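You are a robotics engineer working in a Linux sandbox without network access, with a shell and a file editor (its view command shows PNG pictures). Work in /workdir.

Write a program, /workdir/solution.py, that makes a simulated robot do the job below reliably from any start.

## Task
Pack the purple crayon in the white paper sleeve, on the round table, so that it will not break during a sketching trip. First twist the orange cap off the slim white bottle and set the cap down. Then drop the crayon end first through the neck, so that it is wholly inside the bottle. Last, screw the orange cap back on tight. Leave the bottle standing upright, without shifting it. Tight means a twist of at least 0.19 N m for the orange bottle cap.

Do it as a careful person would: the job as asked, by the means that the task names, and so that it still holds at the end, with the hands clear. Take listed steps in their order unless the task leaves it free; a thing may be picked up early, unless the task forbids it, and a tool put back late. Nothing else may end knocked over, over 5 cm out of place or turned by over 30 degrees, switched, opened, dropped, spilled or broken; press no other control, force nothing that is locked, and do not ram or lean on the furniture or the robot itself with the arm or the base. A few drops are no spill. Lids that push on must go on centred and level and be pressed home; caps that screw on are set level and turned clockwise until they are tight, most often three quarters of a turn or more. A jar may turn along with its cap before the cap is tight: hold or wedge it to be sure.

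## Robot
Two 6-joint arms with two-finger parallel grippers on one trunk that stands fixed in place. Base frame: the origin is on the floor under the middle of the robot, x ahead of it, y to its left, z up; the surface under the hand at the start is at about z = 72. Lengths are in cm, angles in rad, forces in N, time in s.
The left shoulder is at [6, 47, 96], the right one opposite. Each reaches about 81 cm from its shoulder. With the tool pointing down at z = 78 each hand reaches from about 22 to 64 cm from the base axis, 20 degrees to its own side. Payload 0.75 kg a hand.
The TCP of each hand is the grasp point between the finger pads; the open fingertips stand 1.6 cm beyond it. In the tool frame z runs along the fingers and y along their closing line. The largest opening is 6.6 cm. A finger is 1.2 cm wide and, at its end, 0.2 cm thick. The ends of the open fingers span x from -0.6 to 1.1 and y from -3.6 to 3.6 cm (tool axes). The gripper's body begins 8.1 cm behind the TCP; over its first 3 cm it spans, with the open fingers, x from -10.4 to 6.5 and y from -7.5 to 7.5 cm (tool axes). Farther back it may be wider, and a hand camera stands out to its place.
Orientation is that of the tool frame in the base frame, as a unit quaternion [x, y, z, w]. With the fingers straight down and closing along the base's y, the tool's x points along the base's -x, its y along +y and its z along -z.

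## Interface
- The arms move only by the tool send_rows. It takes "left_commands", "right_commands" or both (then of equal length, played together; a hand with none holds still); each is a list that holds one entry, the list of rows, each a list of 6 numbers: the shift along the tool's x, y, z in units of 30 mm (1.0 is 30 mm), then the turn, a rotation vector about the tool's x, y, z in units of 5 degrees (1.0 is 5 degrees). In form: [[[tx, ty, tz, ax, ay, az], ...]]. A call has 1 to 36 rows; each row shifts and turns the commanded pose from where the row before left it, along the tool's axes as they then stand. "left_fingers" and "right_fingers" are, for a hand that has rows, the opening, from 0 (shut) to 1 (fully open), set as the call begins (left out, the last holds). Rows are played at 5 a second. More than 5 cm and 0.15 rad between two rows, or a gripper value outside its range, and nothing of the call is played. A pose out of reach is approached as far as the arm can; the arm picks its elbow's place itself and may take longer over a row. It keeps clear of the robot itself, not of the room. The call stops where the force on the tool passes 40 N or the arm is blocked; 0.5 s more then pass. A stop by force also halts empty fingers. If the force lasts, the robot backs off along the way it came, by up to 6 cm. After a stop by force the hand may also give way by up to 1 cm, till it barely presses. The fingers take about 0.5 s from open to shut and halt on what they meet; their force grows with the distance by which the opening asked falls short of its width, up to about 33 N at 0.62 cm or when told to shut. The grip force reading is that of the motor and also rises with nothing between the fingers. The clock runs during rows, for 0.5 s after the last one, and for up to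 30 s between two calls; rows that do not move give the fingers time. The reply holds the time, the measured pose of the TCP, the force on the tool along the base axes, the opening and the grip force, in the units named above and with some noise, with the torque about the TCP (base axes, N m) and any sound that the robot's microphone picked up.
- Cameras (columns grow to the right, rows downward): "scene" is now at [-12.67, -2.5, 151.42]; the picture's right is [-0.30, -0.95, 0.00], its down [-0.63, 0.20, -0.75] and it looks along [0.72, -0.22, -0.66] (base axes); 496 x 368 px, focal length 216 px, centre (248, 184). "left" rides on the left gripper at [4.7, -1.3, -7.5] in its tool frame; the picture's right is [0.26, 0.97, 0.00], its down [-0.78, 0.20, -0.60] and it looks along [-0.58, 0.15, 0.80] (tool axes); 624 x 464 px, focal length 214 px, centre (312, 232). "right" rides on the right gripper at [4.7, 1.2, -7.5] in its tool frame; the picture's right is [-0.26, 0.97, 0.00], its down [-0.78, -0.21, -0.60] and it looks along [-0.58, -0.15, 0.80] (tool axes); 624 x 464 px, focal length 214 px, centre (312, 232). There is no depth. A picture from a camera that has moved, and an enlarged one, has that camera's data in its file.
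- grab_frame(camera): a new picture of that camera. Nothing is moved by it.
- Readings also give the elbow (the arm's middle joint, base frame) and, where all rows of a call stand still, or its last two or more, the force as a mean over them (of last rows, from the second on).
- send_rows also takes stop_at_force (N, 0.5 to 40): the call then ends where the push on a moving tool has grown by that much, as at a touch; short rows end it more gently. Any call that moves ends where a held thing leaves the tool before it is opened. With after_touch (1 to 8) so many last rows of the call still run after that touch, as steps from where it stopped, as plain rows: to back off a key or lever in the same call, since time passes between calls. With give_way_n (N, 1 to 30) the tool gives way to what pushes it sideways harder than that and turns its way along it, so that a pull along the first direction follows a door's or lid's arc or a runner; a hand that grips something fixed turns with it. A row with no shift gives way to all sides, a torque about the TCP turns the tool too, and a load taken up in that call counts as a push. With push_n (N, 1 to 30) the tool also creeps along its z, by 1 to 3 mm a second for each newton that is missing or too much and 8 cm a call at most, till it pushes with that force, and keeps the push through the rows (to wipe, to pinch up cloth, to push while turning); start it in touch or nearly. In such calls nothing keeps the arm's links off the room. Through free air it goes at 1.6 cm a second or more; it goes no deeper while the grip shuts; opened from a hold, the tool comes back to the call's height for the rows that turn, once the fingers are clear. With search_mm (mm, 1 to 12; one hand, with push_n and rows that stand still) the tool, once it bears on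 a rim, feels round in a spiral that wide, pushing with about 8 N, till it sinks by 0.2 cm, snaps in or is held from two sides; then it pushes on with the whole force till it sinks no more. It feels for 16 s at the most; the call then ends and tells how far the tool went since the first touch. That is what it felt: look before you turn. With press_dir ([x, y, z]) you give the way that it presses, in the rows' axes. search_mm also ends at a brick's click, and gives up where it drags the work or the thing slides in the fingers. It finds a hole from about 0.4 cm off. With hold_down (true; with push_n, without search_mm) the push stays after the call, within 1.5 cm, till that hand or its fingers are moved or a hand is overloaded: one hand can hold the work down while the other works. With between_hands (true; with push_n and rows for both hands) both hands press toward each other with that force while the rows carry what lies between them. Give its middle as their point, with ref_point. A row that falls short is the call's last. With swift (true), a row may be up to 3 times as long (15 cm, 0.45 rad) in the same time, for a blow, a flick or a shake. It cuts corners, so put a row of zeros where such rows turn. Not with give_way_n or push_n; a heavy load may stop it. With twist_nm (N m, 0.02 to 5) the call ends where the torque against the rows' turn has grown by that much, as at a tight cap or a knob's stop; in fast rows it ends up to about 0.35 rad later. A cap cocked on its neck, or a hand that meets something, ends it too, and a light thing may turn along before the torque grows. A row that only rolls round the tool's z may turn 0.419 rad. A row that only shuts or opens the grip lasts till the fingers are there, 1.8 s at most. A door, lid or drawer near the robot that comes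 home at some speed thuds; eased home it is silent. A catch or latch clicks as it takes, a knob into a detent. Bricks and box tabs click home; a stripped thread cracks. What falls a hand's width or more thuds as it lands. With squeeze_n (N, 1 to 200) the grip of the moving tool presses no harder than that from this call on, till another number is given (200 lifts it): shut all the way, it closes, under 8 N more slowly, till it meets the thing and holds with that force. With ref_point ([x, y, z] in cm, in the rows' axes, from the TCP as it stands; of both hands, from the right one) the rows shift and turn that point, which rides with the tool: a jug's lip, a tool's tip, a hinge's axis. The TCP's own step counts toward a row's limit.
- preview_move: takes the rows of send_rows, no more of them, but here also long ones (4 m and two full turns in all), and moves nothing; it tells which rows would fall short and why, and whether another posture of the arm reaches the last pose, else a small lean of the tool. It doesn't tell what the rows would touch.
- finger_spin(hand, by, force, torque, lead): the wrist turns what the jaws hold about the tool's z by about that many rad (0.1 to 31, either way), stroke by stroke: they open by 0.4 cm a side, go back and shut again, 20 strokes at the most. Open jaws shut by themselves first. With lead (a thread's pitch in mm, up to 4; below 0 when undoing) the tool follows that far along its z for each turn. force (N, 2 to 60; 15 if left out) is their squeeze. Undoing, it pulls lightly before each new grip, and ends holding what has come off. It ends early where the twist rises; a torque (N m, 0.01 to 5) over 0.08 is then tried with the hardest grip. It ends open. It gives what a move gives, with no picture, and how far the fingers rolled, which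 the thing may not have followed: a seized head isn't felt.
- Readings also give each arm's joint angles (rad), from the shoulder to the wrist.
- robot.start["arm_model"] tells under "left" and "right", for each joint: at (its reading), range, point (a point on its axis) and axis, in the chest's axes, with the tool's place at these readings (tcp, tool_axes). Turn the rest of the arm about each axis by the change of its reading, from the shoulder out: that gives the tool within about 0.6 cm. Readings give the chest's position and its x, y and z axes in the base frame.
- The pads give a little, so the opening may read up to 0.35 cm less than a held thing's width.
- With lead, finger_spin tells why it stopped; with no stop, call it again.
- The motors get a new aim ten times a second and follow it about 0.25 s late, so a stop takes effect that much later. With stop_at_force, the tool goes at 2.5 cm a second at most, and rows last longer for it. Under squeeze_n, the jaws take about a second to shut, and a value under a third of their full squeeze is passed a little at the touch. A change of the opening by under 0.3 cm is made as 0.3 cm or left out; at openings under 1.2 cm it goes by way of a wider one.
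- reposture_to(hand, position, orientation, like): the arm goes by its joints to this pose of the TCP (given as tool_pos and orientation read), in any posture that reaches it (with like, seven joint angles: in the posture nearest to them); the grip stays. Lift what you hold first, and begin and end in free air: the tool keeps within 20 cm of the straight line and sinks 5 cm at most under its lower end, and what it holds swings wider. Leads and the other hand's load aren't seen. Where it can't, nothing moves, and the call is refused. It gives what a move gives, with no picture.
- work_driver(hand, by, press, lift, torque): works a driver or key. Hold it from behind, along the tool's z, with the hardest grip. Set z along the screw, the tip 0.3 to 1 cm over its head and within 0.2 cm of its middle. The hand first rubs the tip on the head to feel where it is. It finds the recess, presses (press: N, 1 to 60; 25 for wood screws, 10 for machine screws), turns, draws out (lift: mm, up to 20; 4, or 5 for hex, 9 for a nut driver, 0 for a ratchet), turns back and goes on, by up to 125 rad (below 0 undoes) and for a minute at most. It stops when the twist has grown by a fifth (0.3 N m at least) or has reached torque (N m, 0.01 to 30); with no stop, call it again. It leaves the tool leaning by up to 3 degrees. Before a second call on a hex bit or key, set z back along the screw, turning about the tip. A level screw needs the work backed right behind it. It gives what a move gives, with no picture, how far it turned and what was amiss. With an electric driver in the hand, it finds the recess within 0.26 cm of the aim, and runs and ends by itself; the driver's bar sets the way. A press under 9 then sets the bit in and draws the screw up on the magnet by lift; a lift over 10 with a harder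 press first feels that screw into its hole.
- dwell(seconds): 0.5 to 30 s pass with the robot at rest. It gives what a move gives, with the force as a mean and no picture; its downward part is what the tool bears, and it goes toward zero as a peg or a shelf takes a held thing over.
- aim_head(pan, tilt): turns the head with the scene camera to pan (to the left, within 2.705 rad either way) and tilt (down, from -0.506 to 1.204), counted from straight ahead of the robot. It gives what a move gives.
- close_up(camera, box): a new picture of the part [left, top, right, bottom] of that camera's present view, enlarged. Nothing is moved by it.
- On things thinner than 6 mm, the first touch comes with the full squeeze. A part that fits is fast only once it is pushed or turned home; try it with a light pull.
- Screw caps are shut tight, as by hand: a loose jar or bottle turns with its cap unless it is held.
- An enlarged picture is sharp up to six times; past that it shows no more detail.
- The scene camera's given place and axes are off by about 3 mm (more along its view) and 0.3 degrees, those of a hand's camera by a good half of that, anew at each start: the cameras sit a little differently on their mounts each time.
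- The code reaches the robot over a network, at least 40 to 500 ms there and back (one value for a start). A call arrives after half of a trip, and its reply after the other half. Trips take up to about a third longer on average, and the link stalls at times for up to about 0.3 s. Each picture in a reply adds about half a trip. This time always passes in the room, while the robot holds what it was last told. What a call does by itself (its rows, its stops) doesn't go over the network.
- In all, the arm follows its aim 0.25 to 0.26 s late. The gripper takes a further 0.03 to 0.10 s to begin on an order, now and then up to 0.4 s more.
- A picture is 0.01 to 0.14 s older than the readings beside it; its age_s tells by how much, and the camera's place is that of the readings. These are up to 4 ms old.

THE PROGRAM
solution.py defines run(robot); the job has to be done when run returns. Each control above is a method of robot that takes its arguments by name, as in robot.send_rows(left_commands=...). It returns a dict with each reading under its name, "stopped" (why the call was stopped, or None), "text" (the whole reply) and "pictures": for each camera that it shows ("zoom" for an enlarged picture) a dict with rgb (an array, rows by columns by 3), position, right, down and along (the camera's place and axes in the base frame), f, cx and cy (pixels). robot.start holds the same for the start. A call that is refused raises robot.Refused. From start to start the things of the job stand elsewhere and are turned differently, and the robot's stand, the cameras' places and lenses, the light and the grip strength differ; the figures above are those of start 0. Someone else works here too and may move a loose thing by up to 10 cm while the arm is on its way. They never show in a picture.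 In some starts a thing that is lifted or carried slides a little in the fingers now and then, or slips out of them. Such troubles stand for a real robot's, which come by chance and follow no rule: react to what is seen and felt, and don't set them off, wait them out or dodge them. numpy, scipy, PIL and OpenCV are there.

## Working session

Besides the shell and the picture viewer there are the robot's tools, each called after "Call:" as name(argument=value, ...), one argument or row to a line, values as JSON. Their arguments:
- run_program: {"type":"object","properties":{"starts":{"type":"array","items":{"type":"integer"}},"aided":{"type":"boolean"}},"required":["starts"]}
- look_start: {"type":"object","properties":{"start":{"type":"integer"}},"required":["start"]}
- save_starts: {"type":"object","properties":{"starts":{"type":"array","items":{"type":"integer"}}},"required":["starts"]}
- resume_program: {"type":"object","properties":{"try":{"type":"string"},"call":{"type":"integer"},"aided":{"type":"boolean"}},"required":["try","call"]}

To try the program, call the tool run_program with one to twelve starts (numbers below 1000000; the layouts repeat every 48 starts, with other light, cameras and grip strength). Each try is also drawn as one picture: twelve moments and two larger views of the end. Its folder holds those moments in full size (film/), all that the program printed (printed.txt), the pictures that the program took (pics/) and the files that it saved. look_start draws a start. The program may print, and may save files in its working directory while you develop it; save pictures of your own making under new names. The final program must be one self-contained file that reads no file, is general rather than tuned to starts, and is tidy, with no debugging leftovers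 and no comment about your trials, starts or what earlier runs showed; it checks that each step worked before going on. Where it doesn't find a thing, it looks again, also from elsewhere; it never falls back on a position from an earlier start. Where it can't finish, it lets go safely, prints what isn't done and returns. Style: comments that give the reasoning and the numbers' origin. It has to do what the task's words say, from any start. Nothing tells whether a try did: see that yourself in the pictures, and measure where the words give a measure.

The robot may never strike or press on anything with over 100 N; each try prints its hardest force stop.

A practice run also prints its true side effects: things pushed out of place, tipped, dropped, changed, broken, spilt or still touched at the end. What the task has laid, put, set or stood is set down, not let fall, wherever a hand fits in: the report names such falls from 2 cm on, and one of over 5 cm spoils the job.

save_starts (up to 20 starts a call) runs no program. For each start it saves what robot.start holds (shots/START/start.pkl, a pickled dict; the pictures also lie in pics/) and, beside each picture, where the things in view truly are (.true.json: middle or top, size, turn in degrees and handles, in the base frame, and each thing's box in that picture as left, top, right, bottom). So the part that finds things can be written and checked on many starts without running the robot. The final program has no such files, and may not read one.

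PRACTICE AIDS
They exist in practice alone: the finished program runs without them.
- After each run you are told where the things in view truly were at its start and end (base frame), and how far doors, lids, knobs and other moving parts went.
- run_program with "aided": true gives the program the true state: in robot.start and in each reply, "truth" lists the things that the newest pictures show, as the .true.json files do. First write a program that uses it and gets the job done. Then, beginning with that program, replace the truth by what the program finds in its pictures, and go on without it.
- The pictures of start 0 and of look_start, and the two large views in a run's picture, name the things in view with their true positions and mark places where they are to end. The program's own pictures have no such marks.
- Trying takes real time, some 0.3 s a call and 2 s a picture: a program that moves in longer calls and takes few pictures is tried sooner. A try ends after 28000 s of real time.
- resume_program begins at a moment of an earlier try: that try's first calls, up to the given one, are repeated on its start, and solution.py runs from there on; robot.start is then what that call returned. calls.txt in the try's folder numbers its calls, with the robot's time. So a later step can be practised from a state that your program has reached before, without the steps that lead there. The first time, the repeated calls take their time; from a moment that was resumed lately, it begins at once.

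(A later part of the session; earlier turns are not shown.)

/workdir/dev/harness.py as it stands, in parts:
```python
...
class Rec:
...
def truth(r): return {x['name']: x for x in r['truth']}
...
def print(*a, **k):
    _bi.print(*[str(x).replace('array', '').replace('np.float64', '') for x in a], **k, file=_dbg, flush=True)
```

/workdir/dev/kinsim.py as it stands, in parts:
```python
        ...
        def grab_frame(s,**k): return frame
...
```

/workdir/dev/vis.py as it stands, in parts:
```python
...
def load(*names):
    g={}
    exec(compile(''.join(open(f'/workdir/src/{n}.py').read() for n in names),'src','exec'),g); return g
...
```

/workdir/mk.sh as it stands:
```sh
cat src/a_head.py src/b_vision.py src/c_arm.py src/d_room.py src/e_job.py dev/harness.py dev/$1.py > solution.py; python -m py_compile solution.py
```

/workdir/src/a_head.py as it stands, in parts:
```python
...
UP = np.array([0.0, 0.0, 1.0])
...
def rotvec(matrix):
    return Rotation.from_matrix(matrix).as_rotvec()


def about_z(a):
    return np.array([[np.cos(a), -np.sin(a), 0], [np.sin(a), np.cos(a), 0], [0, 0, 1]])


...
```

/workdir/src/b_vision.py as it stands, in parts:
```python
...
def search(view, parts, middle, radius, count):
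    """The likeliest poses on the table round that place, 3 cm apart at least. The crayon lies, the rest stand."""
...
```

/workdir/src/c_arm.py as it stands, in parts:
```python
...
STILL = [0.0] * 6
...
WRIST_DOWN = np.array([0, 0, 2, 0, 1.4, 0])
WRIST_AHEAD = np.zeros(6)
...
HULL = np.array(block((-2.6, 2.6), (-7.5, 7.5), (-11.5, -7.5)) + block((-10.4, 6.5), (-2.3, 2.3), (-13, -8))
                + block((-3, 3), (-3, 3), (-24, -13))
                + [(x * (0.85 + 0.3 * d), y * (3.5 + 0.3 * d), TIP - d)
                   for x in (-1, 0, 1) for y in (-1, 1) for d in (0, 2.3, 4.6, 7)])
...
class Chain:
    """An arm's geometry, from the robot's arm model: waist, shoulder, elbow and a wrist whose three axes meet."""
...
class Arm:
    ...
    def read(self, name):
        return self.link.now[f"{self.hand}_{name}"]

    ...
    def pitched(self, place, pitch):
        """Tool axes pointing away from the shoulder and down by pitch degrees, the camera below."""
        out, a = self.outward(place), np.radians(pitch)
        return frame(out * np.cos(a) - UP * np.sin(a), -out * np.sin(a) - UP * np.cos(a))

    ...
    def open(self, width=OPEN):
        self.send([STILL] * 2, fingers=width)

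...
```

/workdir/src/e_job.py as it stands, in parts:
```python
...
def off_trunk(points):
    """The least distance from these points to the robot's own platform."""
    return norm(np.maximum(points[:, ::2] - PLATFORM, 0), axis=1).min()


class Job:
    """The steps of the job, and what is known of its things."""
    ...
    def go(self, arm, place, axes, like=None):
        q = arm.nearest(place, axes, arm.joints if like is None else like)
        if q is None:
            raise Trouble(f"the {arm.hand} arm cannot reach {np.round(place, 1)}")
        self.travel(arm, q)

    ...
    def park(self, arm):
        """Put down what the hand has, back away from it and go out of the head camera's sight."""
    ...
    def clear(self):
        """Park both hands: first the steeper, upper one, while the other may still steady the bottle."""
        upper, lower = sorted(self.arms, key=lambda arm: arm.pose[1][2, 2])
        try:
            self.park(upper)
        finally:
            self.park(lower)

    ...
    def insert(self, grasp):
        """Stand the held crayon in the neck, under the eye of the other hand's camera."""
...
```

```bash
cd /workdir; cat runs/075_start44/dbg.txt | cut -c1-2500
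```

```text
  travel right [ 0.46 -0.52  2.13  0.    1.54  0.  ] stops 2 1.2 [4. 4. 4. 4. 4.]
  travel left [-0.46 -0.52  2.13  0.    1.54  0.  ] stops 2 1.2 [4. 4. 4. 4. 4.]
    locate 2 (([ 30.4 , -17.16,  72.  ]), ([1., 1.]))
left (29.8, -16.5) 8 9 {'stopped': None, 'text': "left hand would fall short: row 1 (row 1: the arm can't take that pose from this posture; short by 23.2 cm and 0.716 rad; no clear posture reaches the last pose from here; it does with the tool turned by [-0.017, 0.035, -0.262] rad about the base axes)", 'left hand would fall short': "row 1 (row 1: the arm can't take that pose from this posture; short by 23.2 cm and 0.716 rad; no clear posture reaches the last pose from here; it does with the tool turned by [-0.017, 0.035, -0.262] rad about the base axes)", 'truth': [{'name': 'empty varnish bottle', 'centre': [29.8, -16.5, 79.5], 'size': [3.0, 3.0, 15.0], 'yaw': -123.0, 'tilt': 0, 'foot_top_z': [72.0, 87.0]}, {'name': 'crayon', 'centre': [54.1, -0.1, 72.4], 'size': [9.2, 0.8, 0.8], 'yaw': 140.0, 'tilt': 0, 'foot_top_z': [72.0, 72.8]}, {'name': 'orange bottle cap', 'centre': [29.8, -16.5, 86.6], 'size': [3.1, 3. 0.15
left (29.8, -16.5) 8 0 {'stopped': None, 'text': "left hand would fall short: row 1 (row 1: the arm can't take that pose from this posture; short by 26.8 cm and 0.716 rad; another posture of the arm reaches the last pose)", 'left hand would fall short': "row 1 (row 1: the arm can't take that pose from this posture; short by 26.8 cm and 0.716 rad; another posture of the arm reaches the last pose)", 'truth': [{'name': 'empty varnish bottle', 'centre': [29.8, -16.5, 79.5], 'size': [3.0, 3.0, 15.0], 'yaw': -123.0, 'tilt': 0, 'foot_top_z': [72.0, 87.0]}, {'name': 'crayon', 'centre': [54.1, -0.1, 72.4], 'size': [9.2, 0.8, 0.8], 'yaw': 140.0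, 'tilt': 0, 'foot_top_z': [72.0, 72.8]}, {'name': 'orange bottle cap', 'centre': [29.8, -16.5, 86.6], 'size': [3.1, 3.1, 2.4], 'yaw': -123.0, 'tilt': 0, 'foot_top_z': [85.4, 87.8]}, {'name': 'white bottle cap', 'centre': [30.0, -40.0, 73.1], 'size': [3.4, 3.4, 2.2], 'yaw': -135.0 0.12
left (33, -16.5) 8 9 {'stopped': None, 'text': "left hand would fall short: row 1 (row 1: the arm can't take that pose from this posture; short by 23.2 cm and 0.716 rad; another posture of the arm reaches the last pose)", 'left hand would fall short': "row 1 (row 1: the arm can't take that pose from this posture; short by 23.2 cm and 0.716 rad; another posture of the arm reaches the last pose)", 'truth': [{'name': 'empty varnish bottle', 'centre': [29.8, -16.5, 79.5], 'size': [3.0, 3.0, 15.0], 'yaw': -123.0, 'tilt': 0, 'foot_top_z': [72.0, 87.0]}, {'name': 'crayon', 'centre': [54.1, -0.1, 72.4], 'size': [9.2, 0.8, 0.8], 'yaw': 140.0, 'tilt': 0, 'foot_top_z': [72.0, 72.8]}, {'name': 'orange bottle cap', 'centre': [29.8, -16.5, 86.6], 'size': [3.1, 3.1, 2.4], 'yaw': -123.0, 'tilt': 0, 'foot_top_z': [85.4, 87.8]}, {'name': 'white bottle cap', 'centre': [30.0, -40.0, 73.1], 'size': [3.4, 3.4, 2.2], 'yaw': -135.0 0.10
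left (45, 0) 8 9 {'stopped': None, 'text': 'every row is in reach', 'every row is in reach': '', 'truth': [{'name': 'empty varnish bottle', 'centre': [29.8, -16.5, 79.5], 'size': [3.0, 3.0, 15.0], 'yaw': -123.0, 'tilt': 0, 'foot_top_z': [72.0, 87.0]}, {'name': 'crayon', 'centre': [54.1, -0.1, 72.4], 'size': [9.2, 0.8, 0.8], 'yaw': 140.0, 'tilt': 0, 'foot_top_z': [72.0, 72.8]}, {'name': 'orange bottle cap', 'centre': [29.8, -16.5, 86.6], 'size': [3.1, 3.1, 2.4], 'yaw': -123.0, 'tilt': 0, 'foot_top_z': [85.4, 87.8]}, {'name': 'white bottle cap', 'centre': [30.0, -40.0, 73.1], 'size': [3.4, 3.4, 2.2], 'yaw': -135.0, 'tilt': 0, 'foot_top_z': [72.0, 74.2]}, {'name': 'water tub', 'centre': [39.8, -59.0, 78.2], 'size': [12.7, 12.4, 12.4], 'yaw': -153.0, 'tilt': 0, 'foot_top_z': [72.0, 84.4]}, {'name': 'paint tube', 'centre': [54.6, -48.5, 72.7], 'size': [2.3, 1.7, 9.4], 'yaw': 130.0, 'tilt': 85, 'foot_top_z': [ 0.09
right (33.4, -20.5) 25 9 {'stopped': None, 'text': "right hand would fall short: row 1 (row 1: the arm can't take that pose from this posture; short by 6.9 cm and 0.349 rad; another posture of the arm reaches the last pose)", 'right hand would fall short': "row 1 (row 1: the arm can't take that pose from this posture; short by 6.9 cm and 0.349 rad; another posture of the arm reaches the last pose)", 'truth': [{'name': 'empty varnish bottle', 'centre': [29.8, -16.5, 79.5], 'size': [3.0, 3.0, 15.0], 'yaw': -123.0, 'tilt': 0, 'foot_top_z': [72.0, 87.0]}, {'name': 'crayon', 'centre': [54.1, -0.1, 72.4], 'size': [9.2, 0.8, 0.8], 'yaw': 140.0, 'tilt': 0, 'foot_top_z': [72.0, 72.8]}, {'name': 'orange bottle cap', 'centre': [29.8, -16.5, 86.6], 'size': [3.1, 3.1, 2.4], 'yaw': -123.0, 'tilt': 0, 'foot_top_z': [85.4, 87.8]}, {'name': 'white bottle cap', 'centre': [30.0, -40.0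, 73.1], 'size': [3.4, 3.4, 2.2], 'yaw': -135.0 0.11
right (33.4, -20.5) 35 9 {'stopped': None, 'text': 'every row is in reach', 'every row is in reach': '', 'truth': [{'name': 'empty varnish bottle', 'centre': [29.8, -16.5, 79.5], 'size': [3.0, 3.0, 15.0], 'yaw': -123.0, 'tilt': 0, 'foot_top_z': [72.0, 87.0]}, {'name': 'crayon', 'centre': [54.1, -0.1, 72.4], 'size': [9.2, 0.8, 0.8], 'yaw': 140.0, 'tilt': 0, 'foot_top_z': [72.0, 72.8]}, {'name': 'orange bottle cap', 'centre': [29.8, -16.5, 86.6], 'size': [3.1, 3.1, 2.4], 'yaw': -123.0, 'tilt': 0, 'foot_top_z': [85.4, 87.8]}, {'name': 'white bottle cap', 'centre': [30.0, -40.0, 73.1], 'size': [3.4, 3.4, 2.2], 'yaw': -135.0, 'tilt': 0, 'foot_top_z': [72.0, 74.2]}, {'name': 'water tub', 'centre': [39.8, -59.0, 78.2], 'size': [12.7, 12.4, 12.4], 'yaw': -153.0, 'tilt': 0, 'foot_top_z': [72.0, 84.4]}, {'name': 'paint tube', 'centre': [54.6, -48.5, 72.7], 'size': [2.3, 1.7, 9.4], 'yaw': 130.0, 'tilt': 85, 'foot_top_z': [ 0.09
right (33.4, -20.5) 45 9 {'stopped': None, 'text': 'every row is in reach', 'every row is in reach': '', 'truth': [{'name': 'empty varnish bottle', 'centre': [29.8, -16.5, 79.5], 'size': [3.0, 3.0, 15.0], 'yaw': -123.0, 'tilt': 0, 'foot_top_z': [72.0, 87.0]}, {'name': 'crayon', 'centre': [54.1, -0.1, 72.4], 'size': [9.2, 0.8, 0.8], 'yaw': 140.0, 'tilt': 0, 'foot_top_z': [72.0, 72.8]}, {'name': 'orange bottle cap', 'centre': [29.8, -16.5, 86.6], 'size': [3.1, 3.1, 2.4], 'yaw': -123.0, 'tilt': 0, 'foot_top_z': [85.4, 87.8]}, {'name': 'white bottle cap', 'centre': [30.0, -40.0, 73.1], 'size': [3.4, 3.4, 2.2], 'yaw': -135.0, 'tilt': 0, 'foot_top_z': [72.0, 74.2]}, {'name': 'water tub', 'centre': [39.8, -59.0, 78.2], 'size': [12.7, 12.4, 12.4], 'yaw': -153.0, 'tilt': 0, 'foot_top_z': [72.0, 84.4]}, {'name': 'paint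 tube', 'centre': [54.6, -48.5, 72.7], 'size': [2.3, 1.7, 9.4], 'yaw': 130.0, 'tilt': 85, 'foot_top_z': [ 0.09
{'left': {'at': [1.11579, 0.76864, 0.0, 0.39357, -0.00105, 1.99474, 1.11335], 'range': [[-3.05433, 3.05433], [-1.81514, 1.22173], [0.0, 0.0], [0.03491, 3.10669], [-3.05433, 3.05433], [-1.8326, 2.19911], [-3.05433, 3.05433]], 'point': [[6.0, 47.0, -4.81], [6.0, 47.0, 0.0], [6.0, 47.0, 0.0], [17.05, 24.42, 17.43], [25.11, 7.93, 25.37], [29.15, -0.31, 29.34], [29.08, -0.16, 18.87]], 'axis': [[0.0, 0.0, -1.0], [0.8983, 0.4395, 0.0], [0.0, 0.0, 0.0], [0.8983, 0.4395, 0.0], [-0.4033, 0.8243, -0.3972], [0.8981, 0.4398, 0.0009], [0.006, -0.0143, 0.9999]], 'slides': [False, False, False, False, False, False, False], 'tcp': [29.03, -0.02, 9.37], 'tool_axes': [[-1.0, 0.0011, 0.0052], [0.0012, 0.9999, 0.0143], [-0.0052, 0.0143, -0.9999]]}, 'right': {'at': [0.27157, -0.06528, 0.0, 1.43222, 0.00017, 1.7846, 0.26861], 'range': [[-3.05433, 3.05433], [-1.81514, 1.22173], [0.0, 0.0], [0.03491, 3.10669], [-3.05433, 3.05433], [-1.8326, 2.19911], [-3.05433, 3.05433]], 'point': [[6.0, -47.0, -4.81], [6.0, -47.0, 0.0], [6.0, -47.0, 0.0], [9.84, -45.93, 30.32], [28.7, -40.68, 34.38], [38.14, -38.05, 36.4], [38.04, -38.08, 25.93]], 'axis': [[0.0, 0.0, 1.0], [-0.2682, 0.9634, 0.0], [0.0, 0.0, 0.0], [-0.2682, 0.9634, 0.0], [0.9434, 0.2627, 0.2026], [-0.2683, 0.9633, 0.0002], [-0.0096, -0.0025, -1.0]], 'slides': [False, False, False, False, False, False, False], 'tcp': [37.95, -38.1, 16.43], 'tool_axes': [[-1.0, -0.0022, 0.0088], [-0.0022, 1.0, -0.0025], [-0.0088, -0.0025, -1.0]]}}
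```

```bash
cd /workdir; cat > dev/probe.py <<'E'

def run(robot):
    import re
    robot = Rec(robot)
    job = Job(robot)
    job.clear()
    rng = np.random.default_rng(0)
    out = []
    def row(s, sa, place, axes):
        return [float(v) for v in np.append(sa.T @ (place - s) / 3, np.degrees(rotvec(sa.T @ axes)) / 5)]
    for arm in job.arms:
        sg = np.sign(arm.shoulder[1])
        for mode in ('ahead', 'down'):
            p = np.array([45, sg * 8, 102.])
            if mode == 'ahead': job.go(arm, p, arm.pitched(p, -8), WRIST_AHEAD)
            else: job.go(arm, p - 5 * UP, arm.pitched(p, 90), WRIST_DOWN)
            for k in range(220 if sg > 0 else 120):
                y, z = sg * rng.uniform(-24, 34), rng.uniform(73, 92)
                if mode == 'ahead':
                    pitch, roll = rng.uniform(0, 50), 0 if k % 3 else rng.uniform(-2, 2)
                    z = rng.uniform(79, 90)
                else:
                    pitch, roll = rng.uniform(55, 100), rng.uniform(-2.6, 2.6)
                    y = sg * rng.uniform(-8, 34)
                poses = []
                for x in np.linspace(40, 40 - 34 * 0.7, 35):
                    pl = np.array([x, y, z]); poses.append((pl, arm.pitched(pl, pitch) @ about_z(roll)))
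                pl = np.array([45, (y + sg * 8) / 2, z + 4]); poses.insert(0, (pl, arm.pitched(pl, pitch) @ about_z(roll / 2)))
                rows = []; s, sa = arm.aim
                for pl, ax in poses:
                    rows.append(row(s, sa, pl, ax)); s, sa = pl, ax
                try: t = robot._r.preview_move(**{arm.hand + '_commands': [rows]})['text']
                except Exception as e: t = 'EXC ' + str(e)
                out.append((arm.hand, mode, y, z, pitch, roll, poses, t))
                if k < 4: print(arm.hand, mode, round(y), round(z), round(pitch), round(roll, 1), t[:400])
        job.park(arm)
    _pk.dump((out, dict(robot.start)['arm_model'], robot.start['chest position']), open('probe.pkl', 'wb'))
E
sh mk.sh probe
```

```text
(no output)
```

Call:
run_program(
  starts=[44],
  aided=true,
)

```text
start 44: the program ran to its end; ended at 71 s after 701 calls; force stops 0; side effects: none; picture: runs/076_start44/film.png
truly, at the start (base frame, cm): empty varnish bottle middle [29.8, -16.5, 79.5], turned -123.0 degrees; crayon middle [54.1, -0.1, 72.4], turned 140.0 degrees; orange bottle cap middle [29.8, -16.5, 86.6], turned -123.0 degrees; white bottle cap middle [30.0, -40.0, 73.1], turned -135.0 degrees; water tub middle [39.8, -59.0, 78.2], turned -153.0 degrees; narrow white paintbrush middle [62.2, 11.1, 79.2], turned -157.0 degrees; paint tube middle [54.6, -48.5, 72.7], turned 130.0 degrees; tube cap middle [58.2, -45.5, 73.1], turned 130.0 degrees; black round paintbrush middle [67.0, 8.5, 84.4], turned -153.0 degrees
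truly, at the end (base frame, cm): empty varnish bottle middle [29.8, -16.5, 79.5], turned -123.0 degrees; crayon middle [54.1, -0.1, 72.4], turned 140.0 degrees; orange bottle cap middle [29.8, -16.5, 86.6], turned -123.0 degrees; white bottle cap middle [30.0, -40.0, 73.1], turned -135.0 degrees; water tub middle [39.8, -59.0, 78.2], turned -153.0 degrees; paint tube middle [54.6, -48.5, 72.7], turned 130.0 degrees
```

```bash
cd /workdir; cat runs/076_start44/dbg.txt | cut -c1-500; cat runs/076_start44/printed.txt
```

```text
  travel right [ 0.46 -0.52  2.13  0.    1.54  0.  ] stops 2 1.2 [4. 4. 4. 4. 4.]
  travel left [-0.46 -0.52  2.13  0.    1.54  0.  ] stops 2 1.2 [4. 4. 4. 4. 4.]
  travel left [-0.79  0.35  2.09  0.   -1.01  0.  ] stops 2 1.2 [4. 4. 4. 4. 4.]
   refused [-0.63 -0.07  2.1   0.    0.27 -0.  ] [-0.79  0.35  2.09  0.   -1.01  0.  ]
   refused [-0.71  0.14  2.09  0.   -0.37 -0.  ] [-0.79  0.35  2.09  0.   -1.01  0.  ]
left ahead 13 88 2 -1.9 left hand would fall short: row 22, 23, 24, 25, 26, 27, 28, 29, 30, 31, 32, 33, 34, 35, 36 (row 22: the arm would meet the robot's body; short by 0.4 cm and 0.017 rad; no clear posture reaches the last pose from here; it does with the tool turned by [0.471, 0.14, -0.192] rad about the base axes)
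left ahead 29 85 36 0 left hand would fall short: row 31, 32, 33, 34, 35, 36 (row 31: the arm would meet the robot's body; short by 0.7 cm and 0.017 rad; no clear posture reaches the last pose from here; it does with the tool turned by [0.209, 0.367, -0.297] rad about the base axes)
left ahead 30 88 0 0 left hand would fall short: row 10, 11, 12, 13, 14, 15, 16, 17, 18, 19, 20, 21, 22, 23, 24, 25, 26, 27, 28, 29, 30, 31, 32, 33, 34, 35, 36 (row 10: joint 5 at its end (1 is at the shoulder); short by 0.8 cm and 0.017 rad; no clear posture reaches the last pose from here)
left ahead -22 85 9 1.5 left hand would fall short: row 26, 27, 28, 29, 30, 31, 32, 33, 34, 35, 36 (row 26: the arm would meet the robot's body; short by 0.5 cm and 0.0 rad; no clear posture reaches the last pose from here)
  travel left [-0.79  0.78  0.66  0.    1.7   0.  ] stops 2 1.2 [4. 4. 4. 4. 4.]
left down 32 86 72 -2.4 left hand would fall short: row 30, 31, 32, 33, 34, 35, 36 (row 30: the arm would meet the robot's body; short by 0.5 cm and 0.017 rad; no clear posture reaches the last pose from here; it does with the tool turned by [-0.14, 0.209, -0.087] rad about the base axes)
left down 16 87 79 1.7 every row is in reach
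left down 21 85 63 1.7 left hand would fall short: row 31, 32, 33, 34, 35, 36 (row 31: the arm would meet the robot's body; short by 0.3 cm and 0.017 rad; no clear posture reaches the last pose from here)
left down 24 85 65 0.3 left hand would fall short: row 29, 30, 31, 32, 33, 34, 35, 36 (row 29: the arm would meet the robot's body; short by 0.5 cm and 0.017 rad; no clear posture reaches the last pose from here; it does with the tool turned by [-0.052, 0.471, -0.209] rad about the base axes)
  travel left [-0.46 -0.52  2.13  0.    1.54  0.  ] stops 2 1.2 [4. 4. 4. 4. 4.]
  travel right [ 0.79  0.35  2.08  0.   -1.01  0.  ] stops 2 1.2 [4. 4. 4. 4. 4.]
   refused [ 0.63 -0.08  2.11 -0.    0.27  0.  ] [ 0.79  0.35  2.08  0.   -1.01  0.  ]
   refused [ 0.71  0.14  2.09 -0.   -0.37  0.  ] [ 0.79  0.35  2.08  0.   -1.01  0.  ]
right ahead -4 86 2 -0.1 right hand would fall short: row 21, 22, 23, 24, 25, 26, 27, 28, 29, 30, 31, 32, 33, 34, 35, 36 (row 21: the arm would meet the robot's body; short by 0.9 cm and 0.017 rad; no clear posture reaches the last pose from here; it does with the tool turned by [-0.506, 0.122, -0.07] rad about the base axes)
right ahead 4 81 24 0 right hand would fall short: row 19, 20, 21, 22, 23, 24, 25, 26, 27, 28, 29, 30, 31, 32, 33, 34, 35, 36 (row 19: the arm would meet the robot's body; short by 0.4 cm and 0.0 rad; no clear posture reaches the last pose from here)
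right ahead -8 81 50 0 right hand would fall short: row 24, 25, 26, 27, 28, 29, 30, 31, 32, 33, 34, 35, 36 (row 24: the arm would meet the robot's body; short by 0.9 cm and 0.017 rad; no clear posture reaches the last pose from here)
right ahead -13 84 21 1.0 right hand would fall short: row 28, 29, 30, 31, 32, 33, 34, 35, 36 (row 28: the arm would meet the robot's body; short by 0.4 cm and 0.0 rad; no clear posture reaches the last pose from here)
  travel right [0.79 0.79 0.65 0.   1.7  0.  ] stops 2 1.2 [4. 4. 4. 4. 4.]
right down 4 79 97 -0.3 right hand would fall short: row 1, 2, 3, 4, 5, 6, 7, 8, 9, 10, 11, 27, 28, 29, 30, 31, 32, 33, 34, 35, 36 (row 1: the arm is stretched; short by 5.9 cm and 0.105 rad; no clear posture reaches the last pose from here)
right down -33 89 63 -0.9 every row is in reach
right down -15 79 75 -0.1 right hand would fall short: row 25, 26, 27, 28, 29, 30, 31, 32, 33, 34, 35, 36 (row 25: the arm would meet the robot's body; short by 0.9 cm and 0.017 rad; no clear posture reaches the last pose from here)
right down 7 80 57 -0.8 right hand would fall short: row 24, 25, 26, 27, 28, 29, 30, 31, 32, 33, 34, 35, 36 (row 24: the arm would meet the robot's body; short by 0.4 cm and 0.0 rad; no clear posture reaches the last pose from here)
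  travel right [ 0.46 -0.52  2.13  0.    1.54  0.  ] stops 2 1.2 [4. 4. 4. 4. 4.]
```

```bash
cd /workdir; head -20 dev/base.py; cat > dev/an90.py <<'E'
import pickle, re, numpy as np
exec(''.join(open('src/%s.py' % n).read() for n in ('a_head', 'b_vision', 'c_arm', 'd_room', 'e_job')))
np.set_printoptions(suppress=True, precision=1, linewidth=200)
out, model, chest = pickle.load(open('runs/076_start44/probe.pkl', 'rb'))
chains = {h: Chain(model[h], np.array(chest)) for h in ('left', 'right')}
B = []
for hand, mode, y, z, pitch, roll, poses, t in out:
    m = re.search(r"\(row (\d+): the arm would meet the robot's body; short by ([\d.]+) cm", t)
    if not m or int(m[1]) < 3: continue
    k = int(m[1]) - 1
    s = np.clip(float(m[2]) / 0.7, 0, 1.3)
    place = poses[k][0] + s * (poses[k - 1][0] - poses[k][0]); axes = poses[k][1]
    B.append((hand, mode, pitch, roll, place, axes))
print(len(B))
if __name__ == '__main__':
    for mode in ('ahead', 'down'):
        for hand, md, pitch, roll, place, axes in sorted([b for b in B if b[1] == mode], key=lambda b: b[4][1] * (1 if b[0] == 'left' else -1))[::5]:
            pts = place + HULL @ axes.T
            wrist = place - chains[hand].nose * axes[:, 2]
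            low = pts[pts[:, 2] < 82]
            print(hand[0], mode, 'p %3d r %4.1f' % (pitch, roll), place, 'wrist', wrist, 'off %.1f' % off_trunk(pts), 'minx low', low[:, 0].min().round(1) if len(low) else None)
E
python dev/an90.py
```

```text
import numpy as np, cv2, pickle, time
from scipy.spatial.transform import Rotation as Rot
norm=np.linalg.norm
def unit(v): v=np.asarray(v,float); return v/norm(v)
def frame(z,x):
    z=unit(z); x=unit(np.asarray(x,float)-z*np.dot(x,z)); return np.column_stack([x,np.cross(z,x),z])
SH={'left':np.array([6,47,96.]),'right':np.array([6,-47,96.])}
class Dev:
    def __init__(s,robot):
        s.r=robot; s.last=robot.start; s.log=[]
        s.cmd={h:s.pose(h) for h in SH}
    def pose(s,h):
        return np.array(s.last[h+'_tool_pos']),Rot.from_quat(s.last[h+'_orientation']).as_matrix()
    def call(s,name,tag='',show=True,**k):
        t=time.time()
        try: r=getattr(s.r,name)(**k)
        except s.r.Refused as e:
            print('REFUSED',name,tag,e); return None
        if 'left_tool_pos' in r: s.last=r
        s.log.append((name,tag,{a:b for a,b in k.items()},{a:(b if a!='pictures' else {c:dict(d) for c,d in b.items()}) for a,b in r.items()}))
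455
l ahead p   8 r  1.5 [ 23.7 -22.1  85. ] wrist [18.9 -2.9 88. ] off 0.0 minx low 17.3
l ahead p  21 r  0.0 [ 25.2 -19.7  83.7] wrist [20.2 -1.8 91. ] off 0.9 minx low 19.7
r ahead p   2 r  0.0 [28.  19.3 83.9] wrist [21.9  0.3 84.7] off 0.0 minx low 17.3
r ahead p  23 r  0.0 [21.5 18.3 86.1] wrist [17.4  0.4 93.9] off 1.2 minx low None
l ahead p   3 r  1.5 [ 23.8 -16.6  86. ] wrist [18.6  2.6 87.2] off 0.0 minx low 17.5
l ahead p  34 r -1.5 [ 22.  -15.2  82.4] wrist [18.1  0.8 93.8] off 0.0 minx low 17.5
l ahead p  42 r  0.0 [ 25.3 -13.9  80.5] wrist [21.   0.1 94. ] off 0.2 minx low 18.2
l ahead p  43 r  0.0 [ 24.6 -12.7  82.5] wrist [20.4  1.2 96.2] off 1.3 minx low 20.1
l ahead p   9 r  1.1 [ 31.4 -10.9  79.2] wrist [23.6  7.2 82.3] off 0.2 minx low 18.2
r ahead p  46 r  0.0 [25.1  9.5 81.5] wrist [20.8 -3.6 96. ] off 1.3 minx low 20.6
l ahead p  43 r  0.0 [21.  -7.8 85.2] wrist [17.3  6.3 98.9] off 1.5 minx low None
l ahead p  48 r  0.0 [22.3 -6.9 84. ] wrist [18.6  5.9 98.9] off 1.1 minx low None
r ahead p  18 r  0.0 [27.5  5.8 82.7] wrist [ 20.6 -11.9  88.9] off 0.6 minx low 20.1
r ahead p   6 r  0.0 [28.8  4.1 79.6] wrist [ 20.9 -14.1  81.8] off 0.0 minx low 16.5
l ahead p  16 r  0.4 [28.5 -3.2 82.7] wrist [20.8 14.3 88.3] off 0.0 minx low 18.0
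l ahead p  17 r  0.0 [25.6 -2.2 83.7] wrist [18.6 15.5 89.8] off 0.2 minx low 18.2
l ahead p  36 r  0.0 [21.3 -1.4 84.8] wrist [16.7 14.  96.5] off 1.2 minx low None
l ahead p   3 r  0.0 [23.2 -0.8 87.6] wrist [16.7 18.1 88.8] off 0.0 minx low 16.7
r ahead p  41 r  1.1 [20.4 -0.4 83. ] wrist [ 16.2 -14.8  96.2] off 0.2 minx low 18.2
r ahead p  22 r  0.6 [26.5 -2.1 79. ] wrist [ 19.  -18.9  86.7] off 0.0 minx low 15.8
r ahead p   2 r  0.0 [30.3 -3.2 82.3] wrist [ 20.9 -20.8  83. ] off 0.0 minx low 16.3
l ahead p   7 r  0.0 [23.5  3.6 86.8] wrist [16.2 22.  89.5] off 0.0 minx low 17.2
r ahead p  21 r  0.0 [25.9 -5.  83.1] wrist [ 18.2 -21.9  90.5] off 0.0 minx low 17.8
l ahead p  38 r  0.0 [27.4  7.1 80.2] wrist [20.2 21.  92.5] off 0.8 minx low 19.6
r ahead p  49 r  0.0 [25.5 -8.4 80.8] wrist [ 19.9 -20.   96. ] off 1.0 minx low 19.5
l ahead p  38 r  1.9 [21.   9.1 85.5] wrist [15.5 23.7 98. ] off 1.3 minx low 21.0
r ahead p  14 r  0.0 [ 24.3 -10.3  86. ] wrist [ 15.8 -27.6  91.1] off 0.1 minx low 18.1
l ahead p   5 r  0.0 [32.4 11.4 80.8] wrist [20.8 27.5 82.7] off 0.0 minx low 15.9
r ahead p  20 r  1.0 [ 22.2 -12.8  84.5] wrist [ 14.4 -29.8  91.6] off 0.2 minx low 18.3
r ahead p   7 r  0.0 [ 33.1 -13.5  79.9] wrist [ 20.9 -29.1  82.4] off 0.0 minx low 15.8
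r ahead p  14 r  0.0 [ 26.1 -14.4  84.1] wrist [ 16.2 -31.1  89. ] off 0.0 minx low 16.9
l ahead p  30 r  0.0 [25.8 14.9 83.2] wrist [17.  29.6 93.4] off 0.6 minx low 18.6
l ahead p   7 r  0.0 [24.8 17.1 87.2] wrist [14.6 34.1 89.7] off 0.1 minx low 18.3
l ahead p  46 r  0.0 [27.2 19.6 79.3] wrist [19.  30.5 93.9] off 0.5 minx low 19.2
l ahead p  16 r  0.0 [25.1 20.2 86.9] wrist [14.2 36.  92.5] off 0.9 minx low None
r ahead p   1 r  0.0 [ 35.7 -21.3  83.2] wrist [ 20.7 -34.5  83.7] off 0.0 minx low 15.7
r ahead p   3 r  0.0 [ 35.9 -21.9  81.7] wrist [ 20.8 -34.9  82.8] off 0.0 minx low 15.7
l ahead p  18 r  0.0 [26.  22.8 84.2] wrist [14.2 37.6 90.6] off 0.0 minx low 16.7
l ahead p  29 r -1.8 [21.3 23.8 86.8] wrist [12.1 38.6 96.6] off 1.6 minx low None
l ahead p  31 r  0.0 [26.7 25.7 82.3] wrist [15.1 38.1 92.8] off 0.0 minx low 18.0
l ahead p  16 r -1.4 [30.8 26.8 84. ] wrist [16.1 39.1 89.7] off 1.8 minx low 19.8
r ahead p  17 r  0.0 [ 31.6 -28.3  84.3] wrist [ 16.4 -39.7  90.2] off 0.8 minx low 18.8
l ahead p  43 r  0.0 [16.7 29.  86.7] wrist [  9.5  41.7 100.4] off 3.0 minx low None
l ahead p  44 r  0.0 [21.8 29.8 84.1] wrist [12.4 40.5 98.1] off 1.5 minx low None
r ahead p  35 r  0.1 [ 27.6 -30.9  80.8] wrist [ 14.8 -40.9  92.4] off 0.0 minx low 16.3
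l ahead p  26 r  1.4 [29.7 32.4 84.4] wrist [14.7 42.  93.3] off 0.5 minx low 19.3
l ahead p  24 r  0.0 [32.2 33.7 83.6] wrist [16.1 42.1 91.9] off 1.1 minx low 22.3
l down p  75 r -1.0 [25.  -7.8 74.5] wrist [23.4 -3.2 93.9] off 0.0 minx low 17.5
r down p  56 r -0.8 [25.   7.1 80.4] wrist [21.4 -3.3 97.1] off 1.0 minx low 19.2
r down p  74 r  1.7 [23.2  6.2 76. ] wrist [21.6  1.  95.2] off 0.0 minx low 17.2
l down p  56 r  2.5 [28.8 -4.8 79.7] wrist [24.5  5.2 96.4] off 0.5 minx low 18.7
l down p  56 r  1.0 [26.2 -3.5 79.1] wrist [22.2  6.9 95.7] off 0.5 minx low 18.7
l down p  67 r  0.1 [24.3 -2.9 80.9] wrist [21.7  4.3 99.4] off 1.0 minx low 19.8
l down p  92 r -1.7 [21.1 -1.9 82.3] wrist [ 21.4  -2.8 102.2] off 0.8 minx low 18.8
l down p  61 r  1.5 [24.  -1.6 77.1] wrist [20.8  7.5 94.6] off 0.0 minx low 17.6
l down p  56 r  0.3 [27.4 -0.3 74.3] wrist [23.   9.7 91. ] off 0.0 minx low 17.4
r down p  79 r  0.5 [24.1 -0.8 77.2] wrist [22.8 -4.4 96.8] off 0.6 minx low 19.0
r down p  61 r  0.9 [25.8 -2.  74.8] wrist [ 22.  -10.8  92.4] off 0.0 minx low 17.5
l down p  56 r  0.1 [27.5  2.4 75.1] wrist [22.9 12.4 91.8] off 0.0 minx low 17.6
l down p  68 r  0.7 [26.9  3.3 74.7] wrist [23.9  9.9 93.3] off 0.0 minx low 17.9
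l down p  57 r -2.1 [23.9  3.8 82.7] wrist [19.9 13.8 99.5] off 1.6 minx low 19.7
r down p  90 r  0.1 [24.2 -5.2 76.8] wrist [24.2 -5.2 96.7] off 0.2 minx low 18.9
l down p  67 r  0.2 [24.3  5.9 81.1] wrist [21.2 12.9 99.5] off 1.0 minx low 19.8
l down p  98 r  0.4 [24.8  6.1 74.4] wrist [26.   3.3 94.1] off 0.0 minx low 17.9
l down p  95 r -0.7 [20.5  6.6 84.9] wrist [ 21.1   4.8 104.8] off 1.1 minx low None
l down p  91 r -1.6 [22.7  8.  78.4] wrist [22.9  7.6 98.4] off 0.6 minx low 18.6
r down p  92 r -0.8 [22.4 -9.  82.4] wrist [ 22.7  -8.3 102.3] off 0.8 minx low 18.8
r down p  61 r  0.7 [ 25.9 -10.1  76.2] wrist [ 21.4 -18.6  93.7] off 0.0 minx low 17.4
r down p  84 r -0.2 [ 22.2 -10.4  83.3] wrist [ 21.4 -12.2 103.2] off 0.7 minx low 18.7
l down p  95 r  1.5 [22.9 10.8 77.2] wrist [23.7  9.  97.1] off 0.6 minx low 18.6
l down p  99 r -1.1 [23.8 11.4 73.4] wrist [25.2  8.4 93.1] off 0.0 minx low 17.8
r down p  62 r -1.9 [ 31.9 -12.1  75.3] wrist [ 26.4 -19.6  92.9] off 0.8 minx low 19.5
l down p  61 r -2.0 [25.2 13.9 80.5] wrist [20.5 22.3 97.9] off 1.3 minx low 19.4
l down p  80 r  0.3 [23.3 14.8 81.9] wrist [ 21.8  17.7 101.6] off 0.9 minx low 19.8
l down p  58 r -0.8 [19.9 15.7 83.3] wrist [ 15.9  25.4 100.2] off 0.9 minx low 20.1
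l down p  94 r  0.8 [21.9 17.5 83.4] wrist [ 22.6  16.1 103.3] off 0.3 minx low 18.3
r down p  79 r -1.5 [ 24.5 -18.1  76.6] wrist [ 22.6 -21.2  96.2] off 0.3 minx low 18.3
l down p  71 r  2.3 [20.6 19.2 80.9] wrist [17.8 24.9 99.8] off 0.3 minx low 19.1
r down p  82 r  1.2 [ 21.3 -20.1  78.3] wrist [ 20.1 -22.4  98.1] off 0.6 minx low 18.6
l down p  84 r  2.3 [21.1 20.8 79.5] wrist [20.2 22.4 99.4] off 0.7 minx low 18.8
r down p  86 r -1.7 [ 23.1 -21.6  77.5] wrist [ 22.5 -22.5  97.5] off 0.6 minx low 18.8
l down p  62 r  2.6 [19.4 22.3 84.2] wrist [ 15.   30.6 101.8] off 1.3 minx low 20.9
l down p  83 r -2.6 [23.2 24.  81.6] wrist [ 21.9  25.9 101.5] off 0.9 minx low 18.9
l down p  68 r  0.3 [26.8 25.4 77.9] wrist [21.9 30.7 96.5] off 1.1 minx low 19.4
r down p  68 r  1.8 [ 25.3 -26.5  80.4] wrist [ 20.3 -32.   98.9] off 1.5 minx low 19.5
l down p  56 r -0.8 [27.  27.1 75.2] wrist [19.  34.8 91.8] off 0.0 minx low 16.9
l down p  96 r -0.9 [23.4 27.4 73.3] wrist [25.  25.6 93.1] off 0.0 minx low 17.4
l down p  61 r -0.7 [17.8 28.1 84.4] wrist [ 13.1  36.3 102. ] off 0.8 minx low 18.8
l down p  90 r  2.2 [19.5 29.9 81.6] wrist [ 19.6  29.8 101.6] off 0.3 minx low 18.5
l down p  98 r  2.0 [19.7 31.8 82.6] wrist [ 21.5  29.7 102.4] off 0.0 minx low 17.9
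r down p  75 r -1.9 [ 23.6 -32.8  80.8] wrist [ 19.8 -36.  100.1] off 0.8 minx low 20.1
l down p  96 r -0.6 [20.1 33.5 80.2] wrist [ 21.8  31.8 100. ] off 0.0 minx low 18.0
```

```bash
cd /workdir; ls runs/072_start47 runs/072_start47/pics | head -30; sed -n 55,135p runs/072_start47/calls.txt | tr '\n' ';'; python - <<'E'
import pickle, numpy as np
np.set_printoptions(suppress=True, precision=2, linewidth=200)
log=pickle.load(open('runs/073_start47/log.pkl','rb'))
for i in range(233,246):
    n,_,k,r=log[i]
    print(i,n,r.get('time_s'),r.get('right_tool_pos'), len(k.get('right_commands',[[]])[0]), np.array(k.get('right_commands',[[[0]]])[0][0]))
for i in range(74,81):
    n,_,k,r=log[i]
    print(i,n,r.get('right_moment'),r.get('right_contact_force'))
E
```

```text
runs/072_start47:
calls.txt
film
film.png
pics
printed.txt
solution.py

runs/072_start47/pics:
000_left.json
000_left.png
000_right.json
000_right.png
000_scene.json
000_scene.png
003_zoom.json
003_zoom.png
004_zoom.json
004_zoom.png
005_zoom.json
005_zoom.png
006_zoom.json
006_zoom.png
008_scene.json
008_scene.png
010_zoom.json
010_zoom.png
012_zoom.json
012_zoom.png
015_zoom.json
55 74.0 s close_up;56 76.6 s send_rows;57 78.7 s reposture_to;58 78.9 s close_up;59 79.2 s close_up;60 79.6 s grab_frame;61 82.1 s reposture_to;62 84.3 s reposture_to;63 84.5 s close_up;64 86.8 s send_rows;65 89.1 s send_rows;66 91.5 s send_rows;67 92.4 s send_rows;68 95.4 s reposture_to;69 95.6 s close_up;70 97.7 s send_rows;71 97.9 s close_up;72 99.6 s send_rows;73 101.1 s send_rows;74 102.7 s send_rows;75 104.9 s send_rows;76 105.9 s send_rows;77 107.7 s send_rows;78 109.5 s send_rows;79 111.2 s send_rows;80 112.9 s send_rows;81 114.7 s send_rows;82 116.4 s send_rows;83 118.1 s send_rows;84 119.8 s send_rows;85 120.8 s send_rows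;86 122.1 s send_rows;87 124.4 s send_rows;88 126.5 s reposture_to;89 127.8 s send_rows;90 130.2 s send_rows;91 132.5 s reposture_to;92 134.7 s reposture_to;93 134.9 s close_up;94 135.3 s close_up;95 135.7 s grab_frame;96 138.1 s reposture_to;97 140.4 s reposture_to;98 140.6 s close_up;99 142.9 s send_rows;100 145.2 s send_rows;101 147.3 s send_rows;102 148.2 s send_rows;103 151.2 s reposture_to;104 151.4 s close_up;105 153.5 s send_rows;106 153.7 s close_up;107 155.4 s send_rows;108 157.1 s send_rows;109 159.4 s send_rows;110 160.3 s send_rows;111 162.0 s send_rows;112 163.8 s send_rows;113 165.5 s send_rows;114 167.2 s send_rows;115 168.9 s send_rows;116 170.7 s send_rows;117 172.4 s send_rows;118 174.1 s send_rows;119 175.1 s send_rows;120 176.5 s send_rows;121 178.9 s send_rows;122 180.7 s reposture_to;123 182.1 s send_rows;124 184.4 s send_rows;125 186.7 s reposture_to;126 188.9 s reposture_to;127 189.1 s close_up;128 189.5 s close_up;129 189.9 s grab_frame;130 192.4 s reposture_to;131 194.6 s reposture_to;132 194.8 s close_up;133 196.9 s send_rows;134 199.2 s send_rows;135 201.5 s send_rows;233 reposture_to 330.9 [24.26, -26.99, 90.67] 0 [0]
234 reposture_to 332.5 [25.78, -24.3, 84.43] 0 [0]
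235 close_up None None 0 [0]
236 send_rows 333.7 [25.82, -24.25, 84.42] 6 [ 0.12  0.   -0.01  0.    0.15  0.02]
237 send_rows 334.7 [25.86, -24.2, 84.44] 9 [-0.04  0.08 -0.89  0.01 -0.05  0.02]
238 send_rows 335.6 [26.19, -23.28, 82.29] 9 [ 0.84  0.2   1.08 -0.27 -0.11  0.27]
239 send_rows 336.5 [26.21, -23.25, 82.25] 10 [ 0.72  0.19  0.91 -0.23 -0.09  0.22]
240 send_rows 337.4 [26.23, -23.23, 82.26] 9 [ 0.84  0.11  1.07 -0.18 -0.1   0.26]
241 send_rows 338.4 [26.26, -23.2, 82.26] 9 [ 0.83  0.11  1.07 -0.17 -0.11  0.26]
242 send_rows 339.3 [26.28, -23.18, 82.27] 9 [ 0.84  0.11  1.07 -0.17 -0.1   0.26]
243 send_rows 340.2 [26.29, -23.16, 82.28] 9 [ 0.84  0.1   1.07 -0.17 -0.1   0.26]
244 send_rows 341.2 [26.3, -23.15, 82.28] 9 [ 0.84  0.11  1.06 -0.17 -0.1   0.25]
245 send_rows 342.1 [26.29, -23.15, 82.27] 9 [ 0.84  0.1   1.06 -0.17 -0.1   0.26]
74 send_rows [0.0, 0.13, 0.0] [5.8, 3.4, 0.1]
75 send_rows [-0.39, 0.59, -0.06] [5.2, 3.2, 9.8]
76 send_rows [-0.23, 0.54, -0.53] [4.7, 3.2, 9.9]
77 send_rows [-0.19, 0.67, -0.4] [5.3, 3.5, 11.7]
78 send_rows [0.02, 0.48, -0.17] [4.2, 1.5, 10.2]
79 send_rows [0.51, -0.3, 0.04] [-2.2, -2.7, -1.1]
80 grab_frame None None
```

```bash
cd /workdir; cat > dev/probe2.py <<'E'

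def run(robot):
    robot = Rec(robot)
    s = robot.start
    def show(r, tag):
        g = robot.grab_frame(camera='scene')
        T = truth(g)
        print(tag, 'M', r['right_moment'], 'F', r['right_contact_force'], 'q6', r['right_joint angles'][6], 'pos', r['right_tool_pos'], 'w', r['right_grip_width'], 'LM', r['left_moment'], 'LF', r['left_contact_force'], [(k[:6], T[k]['centre'], T[k]['yaw'], T[k]['tilt']) for k in ('empty varnish bottle', 'orange bottle cap') if k in T])
    show(s, 'start')
    row = [0., 0., 0., 0., 0., float(np.degrees(-0.2 / 3) / 5)]
    for i in range(10):
        r = robot.send_rows(right_commands=[[row] * 3 + [STILL] * 2])
        show(r, i)
    r = robot.send_rows(right_commands=[[[0, 0, -1 / 3, 0, 0, 0]]])
    show(r, 'up')
    for i in range(3):
        r = robot.send_rows(right_commands=[[row] * 3 + [STILL] * 2])
        show(r, i)
E
sh mk.sh probe2
```

```text
(no output)
```

Call:
resume_program(
  try="072_start47",
  call=76,
  aided=true,
)

```text
start 47: the program ran to its end; ended at 134 s after 29 calls; force stops 0; side effects: varnish bottle is still touched; varnish bottle/cap is still touched; picture: runs/077_start47/film.png
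truly, at the start (base frame, cm): empty varnish bottle middle [35.3, -22.6, 79.5], turned 114.0 degrees; crayon middle [50.3, 12.0, 72.4], turned -126.0 degrees; orange bottle cap middle [35.3, -22.6, 86.6], turned 114.0 degrees; white bottle cap middle [30.0, -40.0, 73.1], turned -135.0 degrees; water tub middle [39.7, -59.0, 78.2], turned -153.0 degrees; narrow white paintbrush middle [62.2, 11.1, 79.2], turned -157.0 degrees; tube cap middle [58.2, -45.5, 73.1], turned 130.0 degrees; paint tube middle [54.6, -48.5, 72.7], turned 130.0 degrees; black round paintbrush middle [67.0, 8.5, 84.4], turned -153.0 degrees; capped round paintbrush middle [68.4, 10.0, 85.7], turned -147.0 degrees; wide white paintbrush middle [65.2, 11.2, 79.3], turned -138.0 degrees; fine round paintbrush middle [67.3, 9.6, 83.2], turned -130.0 degrees; wide orange flat paintbrush middle [65.4, 18.1, 83.9], turned -107.0 degrees
truly, at the end (base frame, cm): empty varnish bottle middle [33.3, -20.6, 79.5], turned 119.0 degrees; crayon middle [50.3, 12.0, 72.4], turned -126.0 degrees; orange bottle cap middle [33.2, -20.5, 86.8], turned -93.0 degrees; white bottle cap middle [30.0, -40.0, 73.1], turned -135.0 degrees; paint tube middle [54.6, -48.5, 72.7], turned 130.0 degrees; tube cap middle [58.2, -45.5, 73.1], turned 130.0 degrees; paint tube middle [56.2, -50.3, 72.7], turned 130.0 degrees; tube cap middle [59.8, -47.3, 73.1], turned 130.0 degrees; water tub middle [39.7, -59.0, 78.2], turned -153.0 degrees; linseed oil bottle middle [72.8, -12.8, 79.1], turned -170.0 degrees; paint tube middle [57.8, -52.0, 72.7], turned 130.0 degrees; dark putty eraser middle [69.0, -2.8, 72.9]; tube cap middle [61.4, -49.0, 73.1], turned 130.0 degrees; narrow white paintbrush middle [62.2, 11.1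, 79.2], turned -157.0 degrees; charcoal box middle [74.1, -29.5, 73.0], turned -123.0 degrees; charcoal box tray middle [74.1, -29.5, 72.6], slid to 0.0 (shut 0.0, open 8.2)
truly, parts that move: charcoal box tray slides from 0 (shut) to 82 (open) mm: 0 at the start, 0 to 0 on the way, 0 at the end
```

```bash
cd /workdir; d=$(ls -d runs/* | tail -1); echo $d; cut -c1-330 $d/dbg.txt; cat $d/printed.txt
```

```text
runs/077_start47
start M [-0.4, 0.52, 0.01] F [3.0, 1.8, 8.8] q6 2.798 pos [34.2, -20.65, 87.32] w 2.94 LM [-0.1, -0.29, -0.16] LF [-2.8, 7.0, 3.4] [('empty ', [33.7, -20.4, 79.6], 119.0, 1), ('orange', [33.6, -20.3, 86.7], 119.0, 1)]
0 M [-0.3, 0.27, -0.38] F [-0.3, -0.9, 7.6] q6 2.628 pos [34.2, -20.62, 87.26] w 2.94 LM [0.33, -0.14, 0.22] LF [-1.4, 6.4, 3.8] [('empty ', [33.7, -20.4, 79.5], 119.0, 1), ('orange', [33.6, -20.3, 86.6], 128.0, 1)]
1 M [0.09, 0.33, -0.35] F [1.8, -0.9, 8.8] q6 2.416 pos [34.21, -20.61, 87.25] w 2.94 LM [0.38, -0.02, 0.15] LF [-2.1, 5.6, 2.1] [('empty ', [33.7, -20.4, 79.5], 120.0, 1), ('orange', [33.6, -20.3, 86.6], 140.0, 1)]
2 M [0.03, 0.52, -0.22] F [3.9, 2.7, 11.6] q6 2.211 pos [34.2, -20.62, 87.26] w 2.94 LM [0.38, -0.03, 0.06] LF [-1.5, 5.5, 3.1] [('empty ', [33.7, -20.4, 79.5], 120.0, 1), ('orange', [33.6, -20.3, 86.6], 152.0, 1)]
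3 M [-0.03, 0.46, -0.2] F [1.5, 1.0, 10.6] q6 2.009 pos [34.18, -20.63, 87.27] w 2.94 LM [0.32, -0.08, 0.04] LF [-1.8, 4.9, 3.3] [('empty ', [33.7, -20.4, 79.5], 119.0, 1), ('orange', [33.6, -20.3, 86.6], 163.0, 1)]
4 M [0.02, 0.49, -0.21] F [2.0, 1.8, 11.7] q6 1.808 pos [34.18, -20.63, 87.28] w 2.94 LM [0.4, -0.05, 0.1] LF [-1.5, 4.3, 4.5] [('empty ', [33.7, -20.4, 79.5], 119.0, 1), ('orange', [33.6, -20.3, 86.7], 175.0, 1)]
5 M [0.3, 0.24, -0.2] F [-3.5, -3.4, 8.3] q6 1.611 pos [34.17, -20.64, 87.3] w 2.94 LM [0.41, -0.07, 0.04] LF [-0.9, 4.4, 2.4] [('empty ', [33.7, -20.4, 79.5], 119.0, 1), ('orange', [33.5, -20.3, 86.7], -174.0, 2)]
6 M [0.15, 0.23, -0.18] F [-2.3, -4.5, 7.9] q6 1.41 pos [34.16, -20.65, 87.31] w 2.94 LM [0.45, -0.06, 0.07] LF [-0.7, 4.0, 3.0] [('empty ', [33.7, -20.4, 79.5], 119.0, 1), ('orange', [33.5, -20.3, 86.7], -162.0, 2)]
7 M [-0.4, 0.72, -0.29] F [2.7, 0.7, 14.4] q6 1.215 pos [34.16, -20.66, 87.31] w 2.94 LM [0.37, -0.14, 0.06] LF [0.6, 3.8, 1.5] [('empty ', [33.7, -20.4, 79.5], 119.0, 1), ('orange', [33.5, -20.3, 86.7], -151.0, 1)]
8 M [-0.46, 0.67, -0.28] F [2.2, 0.8, 14.4] q6 1.016 pos [34.18, -20.65, 87.32] w 2.94 LM [0.39, -0.13, 0.0] LF [0.2, 3.8, 3.2] [('empty ', [33.7, -20.4, 79.5], 119.0, 1), ('orange', [33.6, -20.3, 86.7], -140.0, 1)]
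9 M [-0.25, 0.43, -0.24] F [-0.1, -0.7, 11.7] q6 0.812 pos [34.2, -20.65, 87.34] w 2.94 LM [0.41, -0.11, 0.01] LF [0.4, 2.1, 2.2] [('empty ', [33.7, -20.4, 79.5], 120.0, 1), ('orange', [33.6, -20.3, 86.7], -128.0, 1)]
up M [0.28, -0.28, 0.0] F [-3.3, -4.2, -0.7] q6 0.808 pos [33.95, -20.78, 87.39] w 2.94 LM [0.18, -0.04, 0.02] LF [-1.9, 2.3, 1.8] [('empty ', [33.3, -20.5, 79.5], 119.0, 1), ('orange', [33.3, -20.4, 86.7], -128.0, 1)]
0 M [0.08, 0.02, -0.12] F [-2.6, -4.1, -0.2] q6 0.611 pos [33.84, -20.83, 87.41] w 2.94 LM [0.2, 0.05, 0.01] LF [-2.6, 2.7, 1.9] [('empty ', [33.2, -20.6, 79.5], 119.0, 1), ('orange', [33.2, -20.5, 86.8], -116.0, 1)]
1 M [-0.2, 0.13, -0.02] F [2.3, 1.2, 0.7] q6 0.408 pos [33.86, -20.81, 87.42] w 2.94 LM [0.08, 0.0, 0.08] LF [-1.6, 2.1, 2.0] [('empty ', [33.3, -20.6, 79.5], 119.0, 1), ('orange', [33.2, -20.5, 86.8], -105.0, 1)]
2 M [-0.4, 0.26, -0.1] F [3.8, 3.0, 1.1] q6 0.211 pos [33.88, -20.8, 87.43] w 2.94 LM [0.02, -0.04, 0.04] LF [-1.0, 2.7, 1.4] [('empty ', [33.3, -20.6, 79.5], 119.0, 1), ('orange', [33.2, -20.5, 86.8], -93.0, 1)]
```

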